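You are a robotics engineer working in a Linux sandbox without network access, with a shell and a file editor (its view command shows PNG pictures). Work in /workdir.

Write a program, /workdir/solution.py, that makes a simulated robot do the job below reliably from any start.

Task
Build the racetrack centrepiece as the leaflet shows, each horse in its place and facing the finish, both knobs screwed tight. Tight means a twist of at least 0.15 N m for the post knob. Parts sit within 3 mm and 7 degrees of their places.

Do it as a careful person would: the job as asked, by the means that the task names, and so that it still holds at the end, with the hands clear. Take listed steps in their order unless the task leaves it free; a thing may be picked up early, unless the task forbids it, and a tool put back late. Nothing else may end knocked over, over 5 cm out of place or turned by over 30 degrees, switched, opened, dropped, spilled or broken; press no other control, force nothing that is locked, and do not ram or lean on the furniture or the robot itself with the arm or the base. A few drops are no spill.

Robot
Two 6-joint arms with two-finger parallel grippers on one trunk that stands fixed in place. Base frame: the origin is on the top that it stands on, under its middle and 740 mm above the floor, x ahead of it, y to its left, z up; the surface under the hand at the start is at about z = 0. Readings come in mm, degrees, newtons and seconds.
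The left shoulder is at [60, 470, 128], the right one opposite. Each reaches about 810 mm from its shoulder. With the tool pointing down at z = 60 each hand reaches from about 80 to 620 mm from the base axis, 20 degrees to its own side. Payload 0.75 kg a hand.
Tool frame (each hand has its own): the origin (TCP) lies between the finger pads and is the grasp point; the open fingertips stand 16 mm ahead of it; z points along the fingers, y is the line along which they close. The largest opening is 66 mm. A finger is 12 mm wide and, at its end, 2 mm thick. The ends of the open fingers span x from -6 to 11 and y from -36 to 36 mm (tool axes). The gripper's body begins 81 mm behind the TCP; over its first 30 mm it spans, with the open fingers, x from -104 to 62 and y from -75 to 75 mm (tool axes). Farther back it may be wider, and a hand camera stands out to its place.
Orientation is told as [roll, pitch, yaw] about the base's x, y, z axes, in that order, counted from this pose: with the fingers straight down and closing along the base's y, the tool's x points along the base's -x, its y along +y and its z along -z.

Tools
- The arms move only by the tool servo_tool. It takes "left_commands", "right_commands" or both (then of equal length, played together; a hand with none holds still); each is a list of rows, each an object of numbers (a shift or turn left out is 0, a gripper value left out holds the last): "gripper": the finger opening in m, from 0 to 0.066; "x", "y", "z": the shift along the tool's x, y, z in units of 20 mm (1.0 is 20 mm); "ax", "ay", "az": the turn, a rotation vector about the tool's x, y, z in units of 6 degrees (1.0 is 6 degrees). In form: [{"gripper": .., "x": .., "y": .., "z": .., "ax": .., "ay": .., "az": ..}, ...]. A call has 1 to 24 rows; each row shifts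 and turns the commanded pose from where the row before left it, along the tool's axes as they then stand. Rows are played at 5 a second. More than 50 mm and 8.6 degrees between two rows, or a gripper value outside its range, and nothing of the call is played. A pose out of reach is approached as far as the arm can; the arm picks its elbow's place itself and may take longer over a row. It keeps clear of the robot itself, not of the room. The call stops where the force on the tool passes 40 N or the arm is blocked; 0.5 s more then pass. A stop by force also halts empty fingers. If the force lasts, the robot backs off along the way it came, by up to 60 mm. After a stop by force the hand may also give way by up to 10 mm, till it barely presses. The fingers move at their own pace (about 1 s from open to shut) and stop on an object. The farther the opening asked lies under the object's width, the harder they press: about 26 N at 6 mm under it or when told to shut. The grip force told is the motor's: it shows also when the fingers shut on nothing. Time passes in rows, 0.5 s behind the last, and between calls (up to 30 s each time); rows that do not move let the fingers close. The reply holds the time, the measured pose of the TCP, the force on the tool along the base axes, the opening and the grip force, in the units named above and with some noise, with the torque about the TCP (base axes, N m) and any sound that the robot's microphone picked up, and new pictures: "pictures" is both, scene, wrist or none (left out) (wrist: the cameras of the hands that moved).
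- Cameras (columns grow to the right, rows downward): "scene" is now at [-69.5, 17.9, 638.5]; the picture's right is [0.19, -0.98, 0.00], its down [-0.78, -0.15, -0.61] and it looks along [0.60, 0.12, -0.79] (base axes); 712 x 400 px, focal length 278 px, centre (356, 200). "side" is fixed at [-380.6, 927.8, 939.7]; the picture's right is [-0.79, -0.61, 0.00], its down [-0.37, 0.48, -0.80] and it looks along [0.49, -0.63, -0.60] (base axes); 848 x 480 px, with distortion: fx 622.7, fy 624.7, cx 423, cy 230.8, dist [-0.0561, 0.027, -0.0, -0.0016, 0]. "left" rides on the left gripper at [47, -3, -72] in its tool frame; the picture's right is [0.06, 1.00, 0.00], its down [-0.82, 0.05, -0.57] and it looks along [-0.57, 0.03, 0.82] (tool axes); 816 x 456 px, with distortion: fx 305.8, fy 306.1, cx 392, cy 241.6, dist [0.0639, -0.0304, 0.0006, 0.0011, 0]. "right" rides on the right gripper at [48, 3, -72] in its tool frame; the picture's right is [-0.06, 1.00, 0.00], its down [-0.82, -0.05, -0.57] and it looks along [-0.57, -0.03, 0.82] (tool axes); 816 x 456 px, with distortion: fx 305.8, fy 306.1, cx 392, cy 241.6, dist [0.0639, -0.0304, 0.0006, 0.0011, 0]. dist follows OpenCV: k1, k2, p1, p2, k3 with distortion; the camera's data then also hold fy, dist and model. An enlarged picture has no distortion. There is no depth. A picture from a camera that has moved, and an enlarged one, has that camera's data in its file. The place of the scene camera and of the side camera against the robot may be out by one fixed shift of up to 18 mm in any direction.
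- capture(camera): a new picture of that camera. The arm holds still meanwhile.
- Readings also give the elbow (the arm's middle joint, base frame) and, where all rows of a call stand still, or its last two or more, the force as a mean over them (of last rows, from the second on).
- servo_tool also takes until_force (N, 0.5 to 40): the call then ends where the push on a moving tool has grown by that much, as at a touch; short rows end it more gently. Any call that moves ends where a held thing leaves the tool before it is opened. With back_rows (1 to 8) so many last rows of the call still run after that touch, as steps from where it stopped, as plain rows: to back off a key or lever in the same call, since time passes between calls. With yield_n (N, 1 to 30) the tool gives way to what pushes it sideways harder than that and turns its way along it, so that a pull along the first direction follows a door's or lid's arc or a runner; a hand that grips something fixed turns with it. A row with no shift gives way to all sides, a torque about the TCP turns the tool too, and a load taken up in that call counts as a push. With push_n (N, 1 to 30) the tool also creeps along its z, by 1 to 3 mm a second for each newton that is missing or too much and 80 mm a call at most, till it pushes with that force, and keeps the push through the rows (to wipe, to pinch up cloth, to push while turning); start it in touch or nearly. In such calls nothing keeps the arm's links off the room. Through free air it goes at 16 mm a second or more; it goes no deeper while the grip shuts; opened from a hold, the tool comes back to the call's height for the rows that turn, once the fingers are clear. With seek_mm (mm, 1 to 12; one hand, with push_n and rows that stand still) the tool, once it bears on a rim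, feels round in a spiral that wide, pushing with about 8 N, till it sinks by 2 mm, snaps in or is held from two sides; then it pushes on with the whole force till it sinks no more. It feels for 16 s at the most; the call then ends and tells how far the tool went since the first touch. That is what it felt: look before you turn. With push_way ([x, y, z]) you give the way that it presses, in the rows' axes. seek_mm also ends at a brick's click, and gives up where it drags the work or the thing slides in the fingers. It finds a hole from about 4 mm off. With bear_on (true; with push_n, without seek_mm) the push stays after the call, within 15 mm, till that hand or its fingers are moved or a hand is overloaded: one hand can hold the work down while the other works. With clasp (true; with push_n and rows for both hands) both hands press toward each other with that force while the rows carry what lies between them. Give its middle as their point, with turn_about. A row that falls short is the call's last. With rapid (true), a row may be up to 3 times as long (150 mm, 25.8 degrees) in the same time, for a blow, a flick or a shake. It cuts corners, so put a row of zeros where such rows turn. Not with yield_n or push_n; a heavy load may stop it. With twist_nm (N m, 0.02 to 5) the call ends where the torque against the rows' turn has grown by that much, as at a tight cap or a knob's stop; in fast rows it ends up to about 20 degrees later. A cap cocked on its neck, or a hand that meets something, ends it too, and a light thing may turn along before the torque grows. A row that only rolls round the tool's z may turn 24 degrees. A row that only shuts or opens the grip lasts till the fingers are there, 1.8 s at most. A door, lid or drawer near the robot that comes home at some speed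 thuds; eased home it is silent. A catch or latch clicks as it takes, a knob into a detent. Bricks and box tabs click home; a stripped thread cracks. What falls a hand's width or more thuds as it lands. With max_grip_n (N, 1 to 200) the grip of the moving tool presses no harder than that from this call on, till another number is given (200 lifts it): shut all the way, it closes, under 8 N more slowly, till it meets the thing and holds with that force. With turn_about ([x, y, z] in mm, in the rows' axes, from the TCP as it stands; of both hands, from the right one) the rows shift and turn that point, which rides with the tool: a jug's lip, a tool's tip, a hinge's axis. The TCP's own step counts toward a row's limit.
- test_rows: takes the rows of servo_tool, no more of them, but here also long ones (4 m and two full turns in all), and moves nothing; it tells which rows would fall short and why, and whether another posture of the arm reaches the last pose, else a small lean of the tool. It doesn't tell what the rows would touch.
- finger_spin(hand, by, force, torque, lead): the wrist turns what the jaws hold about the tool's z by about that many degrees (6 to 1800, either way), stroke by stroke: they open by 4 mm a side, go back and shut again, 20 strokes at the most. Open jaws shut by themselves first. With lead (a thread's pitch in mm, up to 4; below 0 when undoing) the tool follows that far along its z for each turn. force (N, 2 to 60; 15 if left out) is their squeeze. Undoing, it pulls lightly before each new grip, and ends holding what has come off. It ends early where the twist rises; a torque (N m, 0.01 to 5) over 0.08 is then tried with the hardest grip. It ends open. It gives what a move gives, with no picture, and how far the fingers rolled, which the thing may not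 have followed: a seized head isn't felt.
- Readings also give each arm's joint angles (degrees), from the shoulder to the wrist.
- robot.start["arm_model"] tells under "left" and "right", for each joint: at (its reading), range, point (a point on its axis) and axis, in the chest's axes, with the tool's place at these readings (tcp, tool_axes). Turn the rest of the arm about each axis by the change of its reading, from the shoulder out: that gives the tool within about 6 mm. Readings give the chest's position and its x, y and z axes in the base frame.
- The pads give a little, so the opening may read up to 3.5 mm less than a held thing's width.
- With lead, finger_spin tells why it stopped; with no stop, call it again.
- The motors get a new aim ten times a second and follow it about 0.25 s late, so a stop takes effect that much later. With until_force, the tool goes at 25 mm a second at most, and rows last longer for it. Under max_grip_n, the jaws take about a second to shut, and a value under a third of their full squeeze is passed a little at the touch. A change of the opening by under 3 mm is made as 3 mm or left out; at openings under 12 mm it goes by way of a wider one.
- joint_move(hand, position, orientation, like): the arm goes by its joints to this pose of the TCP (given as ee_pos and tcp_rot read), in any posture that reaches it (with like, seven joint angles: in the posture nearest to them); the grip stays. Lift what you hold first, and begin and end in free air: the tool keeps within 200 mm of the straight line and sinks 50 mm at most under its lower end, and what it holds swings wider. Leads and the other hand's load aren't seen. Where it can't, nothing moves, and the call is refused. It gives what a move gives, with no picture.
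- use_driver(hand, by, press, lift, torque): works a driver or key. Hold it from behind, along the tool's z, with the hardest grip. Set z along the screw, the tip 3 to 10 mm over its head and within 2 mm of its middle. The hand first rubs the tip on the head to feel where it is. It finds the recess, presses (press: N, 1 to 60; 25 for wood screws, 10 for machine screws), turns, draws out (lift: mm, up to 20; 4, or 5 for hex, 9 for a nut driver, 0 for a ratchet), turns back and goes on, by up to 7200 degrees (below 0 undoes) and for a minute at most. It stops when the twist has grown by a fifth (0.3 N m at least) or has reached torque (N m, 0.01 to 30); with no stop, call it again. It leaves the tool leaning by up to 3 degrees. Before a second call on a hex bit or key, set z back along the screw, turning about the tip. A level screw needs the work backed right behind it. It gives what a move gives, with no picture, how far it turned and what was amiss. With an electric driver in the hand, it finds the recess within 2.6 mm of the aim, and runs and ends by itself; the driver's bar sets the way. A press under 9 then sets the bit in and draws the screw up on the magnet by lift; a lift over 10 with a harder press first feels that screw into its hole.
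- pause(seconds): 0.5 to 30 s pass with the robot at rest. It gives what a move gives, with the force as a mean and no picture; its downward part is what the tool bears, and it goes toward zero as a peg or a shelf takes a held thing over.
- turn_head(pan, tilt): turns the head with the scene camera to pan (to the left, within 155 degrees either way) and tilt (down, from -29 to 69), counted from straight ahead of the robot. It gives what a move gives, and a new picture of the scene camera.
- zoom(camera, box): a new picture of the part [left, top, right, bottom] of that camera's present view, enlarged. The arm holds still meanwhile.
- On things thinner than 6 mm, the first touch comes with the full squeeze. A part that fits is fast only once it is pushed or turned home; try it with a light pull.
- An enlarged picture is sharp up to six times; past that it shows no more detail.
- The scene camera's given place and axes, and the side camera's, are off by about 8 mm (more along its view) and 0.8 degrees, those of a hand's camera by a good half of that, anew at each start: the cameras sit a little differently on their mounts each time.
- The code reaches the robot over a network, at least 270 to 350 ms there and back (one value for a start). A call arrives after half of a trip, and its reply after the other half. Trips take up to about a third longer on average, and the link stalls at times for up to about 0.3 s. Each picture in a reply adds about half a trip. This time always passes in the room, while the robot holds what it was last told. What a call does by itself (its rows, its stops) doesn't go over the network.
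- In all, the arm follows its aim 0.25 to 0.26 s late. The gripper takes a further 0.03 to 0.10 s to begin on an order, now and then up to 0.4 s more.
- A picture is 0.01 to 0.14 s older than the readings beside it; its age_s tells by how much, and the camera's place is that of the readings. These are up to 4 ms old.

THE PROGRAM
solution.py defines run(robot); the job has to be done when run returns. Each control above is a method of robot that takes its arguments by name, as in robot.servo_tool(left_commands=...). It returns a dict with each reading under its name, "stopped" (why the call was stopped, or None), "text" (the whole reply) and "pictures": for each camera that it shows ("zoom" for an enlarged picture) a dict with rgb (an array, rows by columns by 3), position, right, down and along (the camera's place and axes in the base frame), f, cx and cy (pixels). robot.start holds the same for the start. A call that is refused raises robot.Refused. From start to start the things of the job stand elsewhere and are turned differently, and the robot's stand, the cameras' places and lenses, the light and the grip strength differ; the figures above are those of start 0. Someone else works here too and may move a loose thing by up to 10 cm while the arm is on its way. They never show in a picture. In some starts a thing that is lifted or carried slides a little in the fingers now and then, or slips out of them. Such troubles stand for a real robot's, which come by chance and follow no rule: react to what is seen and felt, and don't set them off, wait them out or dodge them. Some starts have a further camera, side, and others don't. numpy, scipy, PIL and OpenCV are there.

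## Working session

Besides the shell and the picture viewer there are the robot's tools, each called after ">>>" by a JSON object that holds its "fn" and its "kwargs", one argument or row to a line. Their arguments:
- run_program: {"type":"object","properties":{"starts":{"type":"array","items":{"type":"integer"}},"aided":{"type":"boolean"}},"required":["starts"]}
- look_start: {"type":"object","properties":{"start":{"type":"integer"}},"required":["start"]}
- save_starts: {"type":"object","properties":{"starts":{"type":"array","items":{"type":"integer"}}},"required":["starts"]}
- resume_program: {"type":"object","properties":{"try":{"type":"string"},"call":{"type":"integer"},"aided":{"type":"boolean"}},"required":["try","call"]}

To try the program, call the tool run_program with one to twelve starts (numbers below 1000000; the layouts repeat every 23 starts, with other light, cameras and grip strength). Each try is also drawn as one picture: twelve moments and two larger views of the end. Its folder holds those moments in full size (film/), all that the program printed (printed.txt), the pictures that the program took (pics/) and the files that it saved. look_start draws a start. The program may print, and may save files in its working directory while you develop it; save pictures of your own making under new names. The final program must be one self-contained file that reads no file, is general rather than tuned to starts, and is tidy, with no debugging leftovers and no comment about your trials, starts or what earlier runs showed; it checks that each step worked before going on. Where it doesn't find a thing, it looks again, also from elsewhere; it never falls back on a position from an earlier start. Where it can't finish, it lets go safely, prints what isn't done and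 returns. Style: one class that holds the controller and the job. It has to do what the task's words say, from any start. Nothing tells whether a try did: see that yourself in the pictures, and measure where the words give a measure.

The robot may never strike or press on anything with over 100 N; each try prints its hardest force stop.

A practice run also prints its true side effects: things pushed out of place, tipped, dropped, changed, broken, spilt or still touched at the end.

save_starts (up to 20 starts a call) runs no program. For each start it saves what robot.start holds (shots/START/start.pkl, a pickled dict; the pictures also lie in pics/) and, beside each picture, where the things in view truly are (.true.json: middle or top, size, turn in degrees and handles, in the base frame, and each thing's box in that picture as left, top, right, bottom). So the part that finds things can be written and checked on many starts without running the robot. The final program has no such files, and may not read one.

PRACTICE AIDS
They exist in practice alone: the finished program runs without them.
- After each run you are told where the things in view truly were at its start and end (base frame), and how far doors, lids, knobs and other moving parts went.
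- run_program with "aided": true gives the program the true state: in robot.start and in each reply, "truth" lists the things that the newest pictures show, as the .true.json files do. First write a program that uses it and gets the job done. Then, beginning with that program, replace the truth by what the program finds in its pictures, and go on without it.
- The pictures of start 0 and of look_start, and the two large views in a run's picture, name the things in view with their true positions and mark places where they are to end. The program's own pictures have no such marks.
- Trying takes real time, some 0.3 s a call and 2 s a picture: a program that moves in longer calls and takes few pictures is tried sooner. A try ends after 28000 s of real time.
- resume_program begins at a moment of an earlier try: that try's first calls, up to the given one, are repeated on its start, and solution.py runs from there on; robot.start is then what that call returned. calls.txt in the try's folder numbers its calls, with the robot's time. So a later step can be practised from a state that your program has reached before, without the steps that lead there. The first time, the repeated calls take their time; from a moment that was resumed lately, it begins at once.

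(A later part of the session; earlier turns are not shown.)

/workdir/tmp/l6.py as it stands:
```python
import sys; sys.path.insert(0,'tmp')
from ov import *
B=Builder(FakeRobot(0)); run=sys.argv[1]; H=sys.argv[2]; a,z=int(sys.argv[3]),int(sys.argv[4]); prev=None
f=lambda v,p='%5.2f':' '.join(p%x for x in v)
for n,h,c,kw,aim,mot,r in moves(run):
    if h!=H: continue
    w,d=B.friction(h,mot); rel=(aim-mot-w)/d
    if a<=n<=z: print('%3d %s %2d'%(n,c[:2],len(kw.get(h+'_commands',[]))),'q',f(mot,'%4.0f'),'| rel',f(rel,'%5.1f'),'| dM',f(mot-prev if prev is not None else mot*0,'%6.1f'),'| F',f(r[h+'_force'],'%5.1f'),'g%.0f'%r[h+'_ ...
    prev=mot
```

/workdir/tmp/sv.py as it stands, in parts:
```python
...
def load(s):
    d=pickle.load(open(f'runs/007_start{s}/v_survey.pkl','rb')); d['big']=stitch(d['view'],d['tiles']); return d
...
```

```bash
cd /workdir; python3 tmp/l6.py runs/011_start4 right 28 125; cut -c1-170 runs/011_start4/log.txt | head -30
```

```text
 36 se 16 q   13  -11  133   36   58 -101 | rel  -0.1   0.6   1.3   1.3  -1.1  -1.5 | dM   12.9   11.4   34.2   36.1  -35.9  -99.0 | F   0.6  -0.6   2.8 g25
 37 se  8 q   19   -3  137   42   46 -104 | rel  -0.4   0.7   1.1   1.3  -0.2  -1.8 | dM    6.4    7.2    3.5    6.2  -11.8   -3.2 | F   0.2   0.2   3.2 g25
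 38 se  1 q   19   -3  137   42   46 -104 | rel  -0.8   0.7   1.1   1.2  -0.2  -1.5 | dM    0.1    0.0   -0.0    0.0   -0.0   -0.1 | F  -0.2   0.0   2.5 g11
 39 se  6 q   19   -7  135   39   50  -99 | rel  -1.0  -1.0  -1.7  -0.9   2.3   1.0 | dM   -0.3   -3.8   -1.7   -3.3    4.2    4.8 | F  -0.1   1.4  -4.2 g11
 40 se 18 q   60   53   40   17   63  -38 | rel   0.9   1.0  -1.8  -1.0   0.0   0.8 | dM   40.8   59.7  -95.0  -21.7   13.6   61.3 | F  -6.0 -10.8  -1.7 g11
 42 se  4 q   60   53   40   18   62  -39 | rel  -1.5   1.2  -1.4   2.1   1.1  -1.1 | dM   -0.2    0.6   -0.1    0.8   -1.3   -0.7 | F  -0.2  -3.3   1.2 g11
 43 se  3 q   60   53   40   18   63  -39 | rel  -0.9   1.1  -1.7   0.7   3.4   1.9 | dM   -0.1    0.1   -0.2    0.2    0.3   -0.1 | F  -4.5  -5.1   0.6 g11
 44 se  3 q   60   53   39   18   63  -39 | rel   0.0   0.1  -1.1   0.9   0.9   1.0 | dM   -0.0   -0.1   -0.3   -0.2    0.5    0.2 | F   1.9   4.7   0.7 g11
 45 se  8 q   60   54   40   19   61  -39 | rel   0.3   1.1   3.0   0.9  -3.3  -2.4 | dM   -0.1    0.5    1.1    0.5   -1.7   -0.5 | F   2.9  -0.6  13.8 g12
 46 se  2 q   60   53   44   19   58  -40 | rel   0.0   1.3   0.6  -0.1   0.8   0.1 | dM    0.1   -0.8    3.6    0.5   -3.3   -1.0 | F  -3.3  -4.4   3.4 g11
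 47 se  1 q   60   53   44   19   58  -40 | rel   0.1   1.3   0.5  -0.1   0.9   0.2 | dM   -0.0   -0.0    0.0    0.0   -0.0   -0.0 | F   1.1   3.0   0.2 g33
 48 se  7 q   58   42   52   20   59  -42 | rel  -0.5   0.2   0.2  -0.2   4.1  -0.0 | dM   -1.6  -10.7    8.3    0.8    0.9   -1.5 | F   5.7  10.0   0.3 g33
 50 se 16 q   24    7  104   10   66  -74 | rel   2.2   2.3   0.4  -4.5   0.2   4.2 | dM  -34.5  -35.6   51.7  -10.4    6.7  -32.0 | F   0.3   0.7   3.1 g37
 51 se  9 q   25   12  108   11   56  -74 | rel   2.1   2.1   0.8  -5.2  -0.2   2.8 | dM    1.6    5.0    4.6    0.9   -9.5   -0.2 | F   0.7  -0.4   2.6 g37
 52 se  6 q   24    5  104   11   66  -74 | rel   1.7   0.1  -1.4  -5.4   1.3   3.9 | dM   -1.7   -6.1   -4.3    0.2    9.5   -0.0 | F   0.6   1.0  -4.1 g37
 53 se 15 q   -3  -23   99    3   93   -4 | rel  15.1   0.2  -2.1 -10.7   2.2  10.8 | dM  -26.5  -28.4   -4.7   -8.2   27.5   69.5 | F   1.0   0.3  -3.3 g37
 64 se 16 q   24    7  104   10   66  -74 | rel   3.8   2.2  -0.1  -5.6  -0.1   3.6 | dM   26.6   29.6    4.6    7.4  -27.4  -69.1 | F  -2.1  -1.3   2.2 g37
 65 se  9 q   25   11  109   11   56  -74 | rel   2.6   2.3   0.1  -5.4   1.4   3.2 | dM    1.5    4.7    4.7    0.7   -9.9   -0.3 | F   1.5  -0.1   2.4 g37
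 66 se  6 q   23    5  105   11   65  -74 | rel   2.2   0.2  -1.4  -5.8   1.4   4.8 | dM   -1.8   -6.2   -4.2    0.2    9.5   -0.2 | F   0.1   0.2  -4.2 g37
 67 se 15 q   -3  -23  100    2   93   -5 | rel  16.2   0.3  -2.6 -10.6   3.3  12.2 | dM  -26.4  -28.1   -4.9   -8.3   27.6   69.4 | F   1.0   0.2  -2.8 g37
 78 se 16 q   24    7  104   10   66  -73 | rel   3.5   2.2   0.1  -5.5  -0.2   2.9 | dM   26.8   29.7    4.4    7.4  -27.2  -68.7 | F  -0.8  -0.5   2.1 g37
 79 se  9 q   25   11  109   11   56  -74 | rel   1.8   2.2   0.7  -4.9   0.7   2.5 | dM    1.6    4.8    4.5    0.6   -9.7   -0.4 | F   0.2  -0.1   2.0 g37
 80 se  6 q   24    5  104   11   65  -74 | rel   1.7   0.2  -1.6  -5.8   1.8   4.0 | dM   -1.7   -6.2   -4.2    0.2    9.4   -0.1 | F   0.0   0.3  -3.9 g37
 81 se 15 q   -3  -23  100    2   93   -5 | rel  15.2   0.6  -3.3 -10.5   3.5  11.9 | dM  -26.5  -28.5   -4.4   -8.3   27.5   69.2 | F   1.7   0.8  -2.9 g37
 92 se 16 q   24    7  104   10   66  -74 | rel   3.1   2.1   0.6  -5.0  -0.6   4.0 | dM   26.7   30.0    3.9    7.3  -27.1  -69.0 | F  -0.8  -0.2   1.2 g37
 93 se  9 q   25   11  109   11   56  -74 | rel   2.4   2.3   0.2  -5.4   1.5   3.3 | dM    1.4    4.6    4.9    0.8  -10.0   -0.4 | F   0.7   0.0   3.5 g37
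 94 se  6 q   23    5  104   11   65  -74 | rel   2.4   0.1  -1.0  -6.3   1.3   5.1 | dM   -1.8   -6.1   -4.4    0.4    9.5   -0.3 | F   0.1   0.4  -4.4 g37
 95 se 15 q   -3  -23  100    2   93   -4 | rel  14.1   0.3  -2.9 -10.2   3.6  10.6 | dM  -26.1  -28.2   -4.5   -8.5   27.5   70.0 | F   0.4   0.2  -2.6 g37
106 se 16 q   24    7  104   10   66  -74 | rel   2.5   2.0   0.8  -5.6  -0.6   3.8 | dM   26.6   29.9    3.9    7.5  -27.0  -69.2 | F  -1.0   0.2   2.0 g37
107 se  9 q   25   12  108   11   56  -74 | rel   2.2   2.2   0.7  -5.7  -0.4   2.8 | dM    1.4    4.6    4.6    0.8   -9.5   -0.5 | F   1.0  -0.2   1.6 g37
108 se  6 q   24    5  104   11   66  -74 | rel   1.5   0.2  -1.2  -5.7   1.6   4.6 | dM   -1.7   -6.1   -4.3    0.2    9.4   -0.2 | F  -0.3   0.2  -3.6 g37
109 se 15 q   -3  -23  100    2   93   -4 | rel  13.3   0.6  -2.8  -9.7   3.4   9.6 | dM  -26.2  -28.6   -4.3   -8.6   27.2   70.1 | F   0.6   1.2  -2.3 g37
120 se 16 q   24    7  104   10   66  -74 | rel   3.3   2.2   0.4  -5.7   0.0   3.6 | dM   26.3   29.8    4.1    7.7  -27.2  -69.4 | F   0.0  -1.0   1.7 g37
121 se  9 q   25   12  108   11   56  -74 | rel   1.6   2.0   1.4  -4.9  -0.4   3.6 | dM    1.6    5.0    4.3    0.6   -9.4   -0.7 | F   1.8  -0.5   2.3 g37
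122 se  6 q   23    5  104   11   65  -75 | rel   2.7   0.2  -1.7  -7.1   2.9   5.7 | dM   -1.8   -6.2   -4.1    0.5    9.1   -0.4 | F  -0.1  -0.2  -3.7 g37
123 se 15 q   -3  -23  100    2   93   -5 | rel  15.2   0.4  -3.0 -10.5   4.2  11.8 | dM  -26.4  -28.5   -4.2   -8.6   27.4   70.0 | F   0.0   0.4  -2.9 g37
board [ 332.01 -122.77   20.11    0.      0.    -88.44] 15
CHECKPOINT survey call 35 t 84.0
[]
PLAN purple horse right slant 30 cost 2.4 at [ 305.28 -279.52   16.8 ] to [343.06 132.62  20.11] t 84.0
[35] pick
  look purple horse 0.85 1.00 [-1.66 -1.81  0.5   0.    0.   -0.31]
  settle [-0.32  0.92 -1.1 ] 0.97
  grip 11.2 of 13
[39] put
  board [(28, 0.95), (97, 0.98)] [ 0.09 -0.08  0.    0.    0.   -0.01]
  error [(128, 0.68), (61, 0.95)] [ 0.28  0.23 -0.02 -0.02 -0.1  -0.04] [0.26 0.29 0.19 0.16 0.12 0.16]
  held [(58, 0.79), (37, 0.81)] [ 0.36  0.09 -1.12  0.82  0.26 -0.25] [0.29 0.19 0.43 0.49 0.57 0.36]
  settle [0.93 1.27 2.2 ] 1.59
  settle [0.93 0.85 2.39] 1.26
  settle [ 0.94 -0.1   4.77] 0.96
  dip [1.35 1.02 9.76] [2.9, -0.6, 13.8]
STOP 46 servo_tool stopped in row 2 (right hand): it sank and bears again, or is held from two sides; the commanded pose is now the measured one
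  SEEK [-0.06  0.41 -0.02] [-3.3, -4.4, 3.4] stopped in row 2 (right hand): it sank and bears again, or is held from two sides; the commanded pose is now the measured one
  sunk [-0.06  0.41 -0.02] [-3.3, -4.4, 3.4]
  board [(37, 0.96), (70, 0.97)] [ 0.07  0.05  0.    0.    0.   -0.02]
  put [(60, 0.86), (70, 0.74)] [-0.15  0.03  0.44  0.41 -0.18 -0.09]
  truth [342.0, 133.0, 40.0] -89.0 0 want [343.1 132.8  40.6]
CHECKPOINT s1 call 49 t 138.9
PLAN yellow horse right slant 8 cost 0.3 at [ 405.44 -276.71   16.94] to [275.12  60.74  20.11] t 138.9
[49] pick
  look yellow horse 0.74 1.00 [-0.89 -1.94  0.35  0.    0.    0.2 ]
TROUBLE the fingers landed on the yellow horse
PLAN yellow horse right slant 8 cost 0.3 at [ 405.31 -276.72   16.94] to [275.12  60.74  20.11] t 152.7
[63] pick
  look yellow horse 0.77 1.00 [-0.69 -1.85  0.44  0.    0.    0.1 ]
```

```bash
cd /workdir; python3 - <<'E'
import pickle,glob,numpy as np
for run in sorted(glob.glob('runs/011_*'))+['runs/010_start4']:
    L=pickle.load(open(run+'/log.pkl','rb'))
    for n,(c,kw,r) in enumerate(L):
        if c=='joint_move' and n>5:
            h=kw['hand']; p=L[n-1][2]
            print(run,n+1,'dt %.1f'%(r['t']-p['t']),np.round(np.subtract(r[h+'_ee_pos'],p[h+'_ee_pos']),1),np.round(np.subtract(r[h+'_tcp_rot'],p[h+'_tcp_rot']),1),[l for l in r['text'].split('\n') if not l.startswith(('left','right','chest','head','t:'))])
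E
cut -c1-190 runs/011_start6/log.txt | grep -v "^  board\|^  error\|pick$\|put$\|CHECKP" | tail -n +38
```

```text
runs/011_start0 139 dt 1.0 [ 0.3 -0.2  0.1] [0.  0.1 0. ] []
runs/011_start24 61 dt 1.0 [ 0.  -0.1  0. ] [0. 0. 0.] []
runs/011_start24 64 dt 1.0 [-0.1  0.  -0.1] [0. 0. 0.] []
runs/011_start24 84 dt 1.1 [0. 0. 0.] [0. 0. 0.] []
runs/011_start24 87 dt 1.0 [ 0.1 -0.2 -0.1] [-0.1  0.   0. ] []
runs/011_start24 95 dt 1.1 [-0.3 -0.7  0. ] [-0.2  0.1  0. ] []
runs/011_start31 46 dt 1.1 [-0.1  0.   0. ] [0. 0. 0.] []
runs/011_start31 49 dt 1.1 [0. 0. 0.] [0. 0. 0.] []
runs/011_start31 70 dt 1.1 [0. 0. 0.] [0. 0. 0.] []
runs/011_start31 73 dt 1.1 [0. 0. 0.] [0. 0. 0.] []
runs/011_start31 81 dt 1.1 [0. 0. 0.] [0. 0. 0.] []
runs/011_start31 89 dt 1.1 [0.  0.1 0. ] [0. 0. 0.] []
runs/011_start31 97 dt 1.0 [-0.1  0.   0. ] [0. 0. 0.] []
runs/011_start6 196 dt 1.0 [0.  0.1 0. ] [0. 0. 0.] []
runs/010_start4 115 dt 1.1 [-0.3  0.1 -1.4] [0.1 0.2 0.1] []
runs/010_start4 122 dt 1.1 [-0.4 -0.3 -2. ] [0.2 0.2 0. ] []
runs/010_start4 129 dt 1.1 [-0.3 -0.6 -2.5] [0.2 0.4 0. ] []
runs/010_start4 136 dt 1.1 [-0.3 -0.5 -1.3] [0.2 0.3 0. ] []
runs/010_start4 143 dt 1.2 [ 0.5  0.1 -1.3] [0.1 0.3 0.1] []
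runs/010_start4 150 dt 1.0 [-0.2 -0.4 -1.5] [0.1 0.2 0.1] []
  truth [362.0, -11.0, 40.0] -92.0 0 want [363.6 -10.2  40.5]
PLAN red horse right slant 0 cost 0.1 at [ 319.41 -324.88   16.64] to [ 290.57 -103.22   19.97] t 194.5
  look red horse 0.87 1.00 [-0.95 -2.67  0.51  0.    0.   -0.3 ]
  settle [-0.99 -0.32 -0.57] 1.04
  grip 11.0 of 13
  held [(51, 0.89), (19, 0.85)] [-0.11  0.06 -2.32  0.77  0.36  0.22] [0.26 0.29 0.66 0.99 0.87 0.36]
  settle [-1.41 -0.8  -0.79] 1.64
  settle [-0.32 -0.84 -0.49] 0.90
  dip [-0.47 -0.36  3.14] [0.0, 0.6, 2.3]
  sunk [-0.49 -0.46  0.57] [-0.7, 0.5, 6.3]
  put [(86, 0.88), (44, 0.81)] [ 0.36 -0.34  0.44  0.23 -0.17  0.09]
  truth [288.0, -103.0, 40.0] -92.0 0 want [ 290.5 -102.9   40.5]
PLAN fence left slant 30 cost 4.7 at [170.53 320.57  17.74] to [393.73 -68.46  19.97] t 220.0
  look fence 0.71 1.00 [-0.97 -0.18 -0.47  0.    0.    0.12]
  settle [-0.5  -0.33  0.14] 0.61
  grip 8.8 of 10
  held [(87, 0.85), (48, 0.64)] [ 0.22  0.26 -0.2  -0.07  0.09  0.77] [0.35 0.14 0.39 0.52 0.8  0.32]
  settle [ 1.15  0.68 -1.31] 1.40
  settle [-1.3  -0.9  -0.81] 1.62
  settle [-0.14  0.05 -1.39] 0.20
  dip [0.54 0.21 2.65] [2.2, -1.3, 1.9]
  sunk [ 0.79 -0.19 -0.14] [0.4, 1.7, 9.0]
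  put [(120, 0.85), (106, 0.61)] [-0.5  -0.52 -1.08 -0.05  0.37 -0.04]
  truth [392.0, -69.0, 32.0] 88.0 0 want [393.7 -68.6  31.5]
PLAN fence left slant 4 cost 0.3 at [211.48 291.72  17.85] to [223.8  -63.23  19.97] t 258.7
  look fence 0.73 0.93 [-1.4  -0.06 -0.88  0.    0.    0.11]
  settle [-0.9  -0.09 -1.01] 0.91
  grip 8.8 of 10
  held [(68, 0.82), (58, 0.61)] [-0.13 -0.04 -0.04 -0.41 -0.11 -0.1 ] [0.25 0.2  0.53 0.96 0.57 0.24]
  settle [-0.01 -0.87  3.53] 0.87
  settle [-0.45 -0.93 -1.35] 1.05
  dip [ 0.95 -1.07 10.02] [1.9, -2.7, 16.4]
STOP 117 servo_tool stopped in row 2 (left hand): it sank and bears again, or is held from two sides; the commanded pose is now the measured one
  SEEK [ 0.58  0.39 -1.06] [0.4, -2.2, 3.2] stopped in row 2 (left hand): it sank and bears again, or is held from two sides; the commanded pose is now the measured one
  sunk [ 0.58  0.39 -1.06] [0.4, -2.2, 3.2]
  put [(99, 0.85), (92, 0.75)] [-0.53  0.89  0.41  3.24  0.2  -0.03]
  truth [222.0, -62.0, 32.0] -92.0 0 want [224.1 -63.2  31.5]
PLAN fence left slant 0 cost 0.2 at [293.97 235.35  17.84] to [398.26  66.26  19.97] t 295.2
  look fence 0.72 0.91 [-0.4   0.36 -0.76  0.    0.    0.05]
TROUBLE the fingers landed on the fence
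PLAN fence left slant 0 cost 0.2 at [258.39 267.98  17.89] to [398.26  66.26  19.97] t 304.6
  look fence 0.72 1.00 [ 6.5  -2.04 -1.07  0.    0.   -0.06]
TROUBLE the fingers landed on the fence
PLAN fence left slant 0 cost 0.2 at [293.82 235.17  17.82] to [398.26  66.26  19.97] t 316.0
  look fence 0.72 0.91 [-0.75  0.19 -0.77  0.    0.    0.07]
TROUBLE the fingers landed on the fence
PLAN fence left slant 0 cost 0.2 at [258.07 268.    17.84] to [398.26  66.26  19.97] t 336.0
  look fence 0.65 0.93 [ 0.51 -1.69 -0.68  0.    0.   -0.06]
  settle [ 1.17 -2.22  4.38] 2.51
  settle [ 1.06 -3.62  5.59] 3.77
  settle [ 1.75 -2.7   5.38] 3.21
  grip 8.8 of 10
  held [(72, 0.85), (93, 0.75)] [-4.89  0.02 -1.38 -0.5   0.29  0.09] [0.33 0.15 0.43 0.79 0.48 0.22]
  settle [ 2.86 -1.93 10.79] 3.47
  settle [ 1.09 -1.45  8.39] 1.83
  settle [ 1.18 -1.74  9.88] 2.16
  dip [ 0.63 -0.26 11.99] [-3.6, 5.3, 0.4]
STOP 153 servo_tool stopped in row 2 (left hand): it sank and bears again, or is held from two sides; the commanded pose is now the measured one
  SEEK [0.59 1.   0.14] [4.0, -5.5, 6.9] stopped in row 2 (left hand): it sank and bears again, or is held from two sides; the commanded pose is now the measured one
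  sunk [0.59 1.   0.14] [4.0, -5.5, 6.9]
  put [(104, 0.94), (116, 0.79)] [-0.51  2.06 -0.47  3.59  0.01 -0.19]
  truth [398.0, 66.0, 32.0] -92.0 0 want [398.1  66.2  31.5]
PLAN fence left slant 15 cost 0.6 at [295.6  234.13  17.78] to [228.18  71.49  19.97] t 377.1
  look fence 0.69 0.92 [ 0.9   0.56 -0.94  0.    0.    0.48]
  settle [ 0.69 -2.77  5.1 ] 2.85
  settle [ 1.76 -2.36  4.71] 2.94
  settle [ 2.75 -1.56  5.12] 3.16
  grip 8.8 of 10
  held [(63, 0.78), (56, 0.8)] [ 0.03  0.06 -1.81 -2.14  0.4   0.68] [0.54 0.18 0.64 0.69 0.86 0.32]
  settle [ 3.04 -4.14  9.07] 5.22
  settle [ 2.86 -4.14  9.08] 5.04
  settle [ 2.75 -3.85  8.86] 4.74
  dip [ 1.78 -1.15 12.39] [-0.6, 0.2, 4.4]
STOP 180 servo_tool stopped in row 2 (left hand): it sank and bears again, or is held from two sides; the commanded pose is now the measured one
  SEEK [-0.11  0.97 -0.06] [-0.7, 1.4, 3.8] stopped in row 2 (left hand): it sank and bears again, or is held from two sides; the commanded pose is now the measured one
  sunk [-0.11  0.97 -0.06] [-0.7, 1.4, 3.8]
  put [(93, 0.92), (115, 0.82)] [-0.18  0.93 -0.3   2.93 -0.11  0.09]
  truth [228.0, 73.0, 32.0] -92.0 0 want [228.7  71.7  31.5]
PLAN bush right slant 30 cost 2.4 at [ 100.16 -267.13   11.71] to [439.3   56.63  19.97] t 423.9
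  look bush 0.61 1.00 [ 0.02 -1.19  0.63  0.    0.    0.  ]
  settle [ 0.09 -2.22 -0.28] 2.22
  settle [ 0.19 -1.67 -0.59] 1.68
  grip 27.6 of 29
  held [(83, 0.53), (63, 0.63)] [ 0.41 -0.06  0.02  0.75  0.09  0.23] [0.25 0.23 0.43 1.17 0.83 0.95]
  settle [-0.33 -0.38 -1.59] 0.51
  dip [-0.62  1.02  9.57] [-1.8, -2.5, 6.6]
  SEEK [-0.95  0.04  1.45] [-0.9, -1.8, 9.1] None
  sunk [-0.87  0.82  1.26] [3.1, 2.1, 11.2]
  put [(125, 0.55), (120, 0.65)] [ 1.61 -0.42  2.9  -1.22  0.15  0.07]
  truth [438.0, 58.0, 37.0] -109.0 2 want [438.8  57.3  34.6]
TROUBLE the bush does not sit
PLAN bush right slant 30 cost 2.6 at [ 440.28 -306.62   11.13] to [438.84  57.27  19.97] t 475.7
  look bush 0.63 1.00 [-1.05  0.93  0.93  0.    0.   -0.  ]
  settle [-0.54  0.22 -0.45] 0.58
  grip 27.2 of 29
  held [(80, 0.67), (63, 0.32)] [-0.62  0.03  0.11  0.51  0.62  0.15] [0.27 0.22 0.44 1.18 1.   0.96]
  settle [13.76 -9.15  2.77] 16.53
  settle [13.38 -9.36  2.74] 16.33
  settle [13.7  -8.41  2.69] 16.07
  dip [14.8  -7.03 17.33] [7.1, -3.6, 14.1]
STOP 211 servo_tool stopped in row 2 (right hand): it sank and bears again, or is held from two sides; the commanded pose is now the measured one
  SEEK [ 8.44 -8.82 11.62] [2.8, 1.7, 5.8] stopped in row 2 (right hand): it sank and bears again, or is held from two sides; the commanded pose is now the measured one
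  held [(77, 0.69), (65, 0.35)] [-2.41 -0.02  2.52 -0.01 -4.36 -0.06] [0.27 0.23 0.45 1.19 0.83 0.95]
  settle [11.12 -0.32 21.11] 11.13
  settle [10.71 -0.98 20.98] 10.76
  settle [11.03  0.37 21.02] 11.04
  dip [10.73 -0.38 35.36] [0.9, -4.7, 10.4]
STOP 219 servo_tool stopped in row 2 (right hand): it sank and bears again, or is held from two sides; the commanded pose is now the measured one
  SEEK [14.76 -2.55 16.76] [0.0, -1.7, 1.1] stopped in row 2 (right hand): it sank and bears again, or is held from two sides; the commanded pose is now the measured one
  held [(78, 0.68)] [ 1.03  0.33  0.96 -0.34 -0.73 -0.09] [0.43 0.24 0.84 1.46 2.79 0.99]
  settle [ 1.38  9.19 25.78] 9.30
  settle [ 2.41  6.37 25.67] 6.82
  settle [ 3.36  5.9  25.61] 6.78
  dip [ 2.93  6.9  39.77] [1.9, 3.7, 13.0]
STOP 228 servo_tool stopped in row 2 (right hand): it sank and bears again, or is held from two sides; the commanded pose is now the measured one
  SEEK [-11.32  12.45  20.52] [-3.0, -6.5, -1.3] stopped in row 2 (right hand): it sank and bears again, or is held from two sides; the commanded pose is now the measured one
  held [(77, 0.68), (9, 0.66)] [-0.44  0.03  3.04 -0.04 -0.68  0.01] [0.34 0.25 0.61 1.35 1.84 0.97]
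  settle [ 3.28  4.95 16.92] 5.94
  settle [ 2.01  4.31 16.68] 4.76
  settle [ 2.91  3.88 16.99] 4.85
  dip [ 3.64  4.52 29.87] [1.6, 4.6, 10.2]
STOP 236 servo_tool stopped in row 2 (right hand): it sank and bears again, or is held from two sides; the commanded pose is now the measured one
  SEEK [ 2.75  3.42 23.73] [-3.8, -5.4, 0.2] stopped in row 2 (right hand): it sank and bears again, or is held from two sides; the commanded pose is now the measured one
  truth [437.0, 66.0, 35.0] -99.0 1 want [437.7  64.4  34.6]
TROUBLE the bush does not go in
FAIL the bush does not go in
real 849 cpu 44
```

```bash
cd /workdir; cut -c1-190 runs/011_start24/log.txt | grep -v "pick$\|CHECKP" | sed 's/stopped in row.*//' ; cut -c1-190 runs/011_start31/log.txt | grep -v "pick$\|CHECKP"| sed 's/stopped in row.*//'
```

```text
board [349.57 -48.22  20.23  -0.    -0.   -93.67] 15
['bush']
PLAN post left slant 30 cost 2.1 at [351.04 459.91  18.72] to [434.4  -53.66  20.23] t 77.5
  look post 0.55 1.00 [ 0.75 -3.23 -0.73  0.    0.    1.06]
  settle [-0.44  1.   -0.85] 1.09
  grip 14.9 of 16
[39] put
  board [(104, 0.68), (89, 0.95)] [ 0.2  -0.06  0.    0.    0.    0.03]
  error [(116, 0.7), (50, 0.94)] [ 1.04 -0.03 -0.52  0.03 -0.11  0.07] [0.21 0.19 0.4  0.19 0.13 0.09]
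  held [(69, 0.8), (118, 0.9)] [-0.35  0.14 -1.13  0.41  0.34  0.03] [0.24 0.28 0.4  0.48 0.14 0.65]
  settle [ 0.07  2.52 -1.47] 2.52
  settle [-0.02  2.03 -1.45] 2.03
  settle [-0.32  1.53 -2.15] 1.56
  dip [-0.42  0.21  6.18] [2.1, -3.5, 2.3]
  sunk [-0.5   0.59  0.66] [0.9, -2.4, 4.3]
  board [(112, 0.64), (108, 0.96)] [0.02 0.01 0.   0.   0.   0.01]
  put [(123, 0.59), (199, 0.82)] [-0.03  0.1   0.52 -0.07 -0.38 -0.  ]
  truth [430.0, -51.0, 75.0] -3.0 0 want [434.6 -53.7  74.7]
PLAN post left slant 8 cost 0.1 at [271.01 462.43  18.87] to [264.96 -42.95  20.23] t 129.7
  look post 0.70 1.00 [ 0.89 -2.41 -1.07  0.    0.    1.1 ]
  settle [ 0.19  0.31 -0.24] 0.37
  grip 14.9 of 16
[53] put
  board [(105, 0.69), (89, 0.9)] [0.17 0.03 0.   0.   0.   0.04]
  error [(105, 0.76), (16, 0.97)] [ 1.39 -0.78 -0.43 -0.03 -0.12  0.03] [0.18 0.5  0.48 0.18 0.16 0.16]
  held [(171, 0.69), (44, 0.92)] [-0.91  0.25 -0.61  0.23  0.11 -0.08] [0.53 0.11 0.47 0.21 0.51 0.8 ]
  settle [ 0.41  1.14 -1.14] 1.22
  settle [ 0.29  1.38 -1.26] 1.42
  settle [ 0.18  1.82 -1.29] 1.84
  dip [ 0.2  -1.57 11.27] [2.0, -5.4, 14.2]
  SEEK [-2.18  1.98  7.17] [0.5, 1.1, 7.8] None
  sunk [-0.49 -1.48  6.45] [3.6, -7.1, 15.5]
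  PRESS [-0.58 -1.48  6.37] [-0.3, -0.3, 11.0]
  board [(105, 0.69), (89, 0.9)] [0.01 0.03 0.   0.   0.   0.  ]
  error [(105, 0.75), (27, 0.64)] [ 1.62 -1.32 -0.1  -0.01 -0.1   0.08] [0.18 0.32 0.47 0.18 0.16 0.13]
  held [(166, 0.7), (36, 0.89)] [-1.08  0.06 -4.99  0.29  4.13 -0.13] [0.63 0.11 0.51 0.27 0.61 0.82]
  settle [ 0.37 -0.2  -1.38] 0.42
  dip [-0.5   0.28  4.03] [1.1, -1.3, 2.3]
  sunk [-0.66  0.42  0.46] [0.9, -2.6, 7.7]
  board [(108, 0.7), (58, 0.92)] [0.15 0.02 0.   0.   0.   0.04]
  put [(192, 0.67), (101, 0.79)] [ 0.32 -0.04  0.44  0.19 -0.15  0.38]
  truth [260.0, -42.0, 75.0] 177.0 0 want [265.1 -42.9  74.7]
PLAN banner right slant 8 cost 2.6 at [ 620.31 -308.82   -2.81] to [350.14 -48.14 104.23] t 188.7
  look banner 0.83 0.72 [-2.8   3.52  1.17  0.    0.   -0.11]
  settle [ 1.06  0.65 -2.06] 1.24
  grip 17.1 of 18
[78] put
  board [(116, 0.6), (162, 0.92), (57, 0.85), (44, 0.82)] [-0.28 -0.08  0.    0.    0.   -0.07]
  error [(96, 0.95), (130, 0.91)] [-0.31 -0.06  0.35  0.   -0.05 -0.04] [0.4  0.33 0.64 0.12 0.18 0.09]
  held [(185, 0.92), (116, 0.63)] [-0.55 -0.26 -2.37  0.86  0.46 -0.12] [0.66 0.11 0.67 0.49 0.29 0.09]
  settle [ 0.    0.46 -2.19] 0.52
  dip [-0.02  0.86 34.62] [5.1, 8.3, 5.6]
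  SEEK [-2.51  8.95 30.57] [-1.2, -0.5, 7.4] None
  sunk [ 0.71 12.15 22.95] [1.3, 3.5, 21.2]
  PRESS [-0.37 10.09 22.63] [-0.5, -0.7, 12.6]
  board [(116, 0.61), (155, 0.93), (55, 0.86), (44, 0.78)] [ 0.02 -0.09  0.    0.    0.    0.  ]
  error [(95, 0.91), (130, 0.77)] [-0.21 -0.27  0.22 -0.02 -0.04 -0.07] [0.44 0.38 0.66 0.12 0.18 0.09]
  held [(159, 0.64), (130, 0.59)] [ 0.16  0.33 -1.92  2.3   0.66 -0.35] [0.71 0.12 0.76 0.47 0.3  0.1 ]
  settle [-0.6   0.26 -1.99] 0.73
  dip [ 0.2   0.36 28.51] [4.8, 7.4, 6.5]
  sunk [ 3.01  3.29 17.3 ] [2.1, 2.0, 17.9]
  PRESS [ 2.16  1.72 16.89] [-2.1, -2.7, 11.0]
  board [(149, 0.63), (182, 0.93), (53, 0.58), (57, 0.9)] [-0.08  0.17  0.    0.    0.    0.01]
  put [(184, 0.08), (208, 0.58)] [ 0.64 -2.24  1.29  2.94  1.   -0.47]
  truth [349.0, -47.0, 153.0] 177.0 0 want [349.9 -48.3 117.2]
TROUBLE the banner does not sit
TROUBLE no plan
TROUBLE no plan
TROUBLE no plan
TROUBLE no plan
TROUBLE no plan
TROUBLE no plan
TROUBLE no plan
TROUBLE no plan
TROUBLE no plan
FAIL the banner is not in its place
real 320 cpu 33
board [250.7  -75.42  19.61   0.     0.   -87.9 ] 15
[]
PLAN post left slant 15 cost 1.3 at [221.94 453.41  18.78] to [335.64 -72.3   19.61] t 80.5
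  look post 0.72 1.00 [-2.56  0.47 -0.73  0.    0.    1.5 ]
  settle [-0.08 -1.37  0.67] 1.37
  grip 14.8 of 16
[39] put
  board [(91, 0.67), (67, 0.97)] [ 0.05 -0.01  0.    0.    0.   -0.02]
  error [(89, 0.61), (66, 0.93)] [-0.49  0.76 -0.78  0.05 -0.07  0.09] [0.19 0.32 0.44 0.19 0.14 0.13]
  held [(178, 0.81), (76, 0.88)] [ 0.64 -0.32 -3.04  0.54 -0.01 -0.13] [0.37 0.11 0.36 0.28 0.39 0.73]
  settle [-0.46 -1.09 -0.49] 1.19
  dip [-0.38 -1.07 11.46] [5.7, -8.5, 2.7]
  SEEK [-1.56  0.29  7.36] [-0.2, 2.0, 9.0] None
  sunk [-0.6  -2.66  7.23] [3.6, -5.6, 14.6]
  PRESS [-0.6  -2.66  7.23] [-0.5, 1.1, 9.6]
  board [(89, 0.67), (63, 0.97)] [-0.01 -0.04  0.    0.    0.   -0.  ]
  error [(80, 0.59), (61, 0.86)] [-0.61  1.01 -0.9   0.04 -0.07  0.11] [0.21 0.33 0.45 0.19 0.15 0.13]
  held [(178, 0.82), (68, 0.88)] [-0.69  0.12 -4.19  0.74  2.87 -0.12] [0.41 0.12 0.39 0.32 0.44 0.75]
  settle [-0.24 -0.16 -0.34] 0.31
  dip [-0.54  0.02  2.67] [0.4, -3.0, 2.9]
  sunk [-0.51 -0.21  0.76] [3.3, -4.4, 12.6]
  board [(93, 0.69), (59, 0.99)] [ 0.11 -0.    0.    0.    0.    0.05]
  put [(197, 0.81), (126, 0.83)] [ 0.11  0.43  0.72  0.08  0.18 -0.72]
  truth [335.0, -72.0, 75.0] 92.0 0 want [335.7 -72.3  74.1]
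PLAN post left slant 8 cost 0.1 at [301.4  446.52  18.84] to [165.91 -78.65  19.61] t 163.6
  look post 0.85 1.00 [-2.49  0.18 -0.78  0.    0.    2.  ]
  settle [-0.02  2.3   0.56] 2.30
  settle [0.12 1.29 0.58] 1.30
  grip 14.8 of 16
[63] put
  board [(70, 0.68), (53, 0.88)] [0.44 0.03 0.   0.   0.   0.19]
  error [(63, 0.63), (14, 0.87)] [-0.56  0.2  -0.81  0.01 -0.   -0.02] [0.22 0.37 0.52 0.19 0.18 0.25]
  held [(168, 0.69)] [-1.98  0.09  1.21  0.47 -1.31  0.02] [0.7  0.14 0.78 0.24 0.58 0.9 ]
  settle [ 0.62  2.63 -3.56] 2.72
  settle [ 0.37 -0.41  0.14] 0.56
  dip [-0.03 -2.12 10.64] [1.6, -7.8, 15.1]
  SEEK [-2.78  1.13  6.67] [-0.1, 0.6, 6.2] None
  sunk [-2.09 -1.7   6.38] [2.6, -7.0, 16.2]
  PRESS [-2.09 -1.7   6.38] [-0.5, -0.1, 9.9]
  board [(69, 0.69), (53, 0.88)] [ 0.02 -0.05  0.    0.    0.    0.02]
  error [(64, 0.61), (25, 0.3)] [-0.37  0.01 -0.77  0.    0.01  0.06] [0.23 0.46 0.51 0.19 0.18 0.24]
  held [(168, 0.59)] [-1.09  0.1  -0.63 -0.84  2.85  0.01] [0.76 0.13 0.78 0.28 0.73 0.91]
  settle [-0.22  0.87  0.13] 0.91
  dip [ 0.22 -1.96  7.18] [1.6, -6.1, 12.8]
  sunk [ 0.37 -5.38  6.37] [0.1, -6.6, 14.5]
  PRESS [ 0.37 -5.48  6.37] [0.0, 0.8, 9.0]
  board [(68, 0.7), (53, 0.87)] [ 0.03 -0.    0.    0.    0.    0.  ]
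  error [(64, 0.62), (17, 0.01)] [-0.13  0.17 -0.63  0.   -0.01 -0.01] [0.23 0.92 0.52 0.19 0.18 0.26]
  held [(176, 0.68)] [ 0.06 -0.23 -1.2   0.33  7.   -0.01] [0.74 0.12 0.67 0.38 0.67 0.89]
  settle [-0.97 -0.35  0.43] 1.03
  dip [-0.53 -2.23  7.66] [-0.2, -3.8, 11.7]
  sunk [-0.45 -6.05  6.83] [0.2, -6.0, 15.4]
  PRESS [-0.45 -5.95  6.83] [0.2, 0.8, 8.9]
  board [(68, 0.77), (35, 0.83)] [0.14 0.12 0.   0.   0.   0.03]
  error [(67, 0.71), (24, 0.23)] [-0.56  0.34 -0.75 -0.01  0.06 -0.01] [0.23 0.41 0.49 0.19 0.17 0.25]
  held [(178, 0.69)] [ 0.13 -0.09 -0.19  0.12  7.26 -0.23] [0.76 0.12 0.66 0.48 0.75 0.85]
  settle [-0.51  0.72  0.47] 0.89
  dip [ 0.   -1.61  7.69] [0.0, -2.0, 9.0]
  sunk [ 0.58 -4.75  7.18] [0.2, -2.8, 10.6]
  PRESS [ 0.59 -4.85  7.19] [0.0, 1.1, 7.1]
  truth [167.0, -81.0, 100.0] -178.0 4 want [166.5 -78.6  74.1]
TROUBLE the post does not go in
FAIL the post does not go in
real 305 cpu 26
```

```bash
cd /workdir; ls runs/011_start24/v | tr '\n' ' '; cat tmp/t13.py
```

```text
0036_left.pkl 0040_left.pkl 0041_zoom.pkl 0048_left.pkl 0049_zoom.pkl 0050_left.pkl 0054_left.pkl 0055_zoom.pkl 0066_left.pkl 0067_zoom.pkl 0072_left.pkl 0073_zoom.pkl 0075_right.pkl 0079_right.pkl 0080_zoom.pkl 0089_right.pkl 0090_zoom.pkl 0097_right.pkl 0098_zoom.pkl import sys; sys.path.insert(0,'tmp')
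from ov import *
ims=[]
for f in sys.argv[1:]:
    b,v=loadv(f); H,W=v.rgb.shape[:2]
    it=[(MOUTHS,b.board),(GRASS,b.board,(255,0,255))]+[(a.held.part.kind.shape,b.tool(h)@a.held.in_hand,(0,255,255)) for h,a in b.arm.items() if a.held]
    ims.append(draw(v,it,b.screens(v),box=np.array([0,0,W,H]),size=(800,450),count=600))
mont(ims,'tmp/a.png',2)
```

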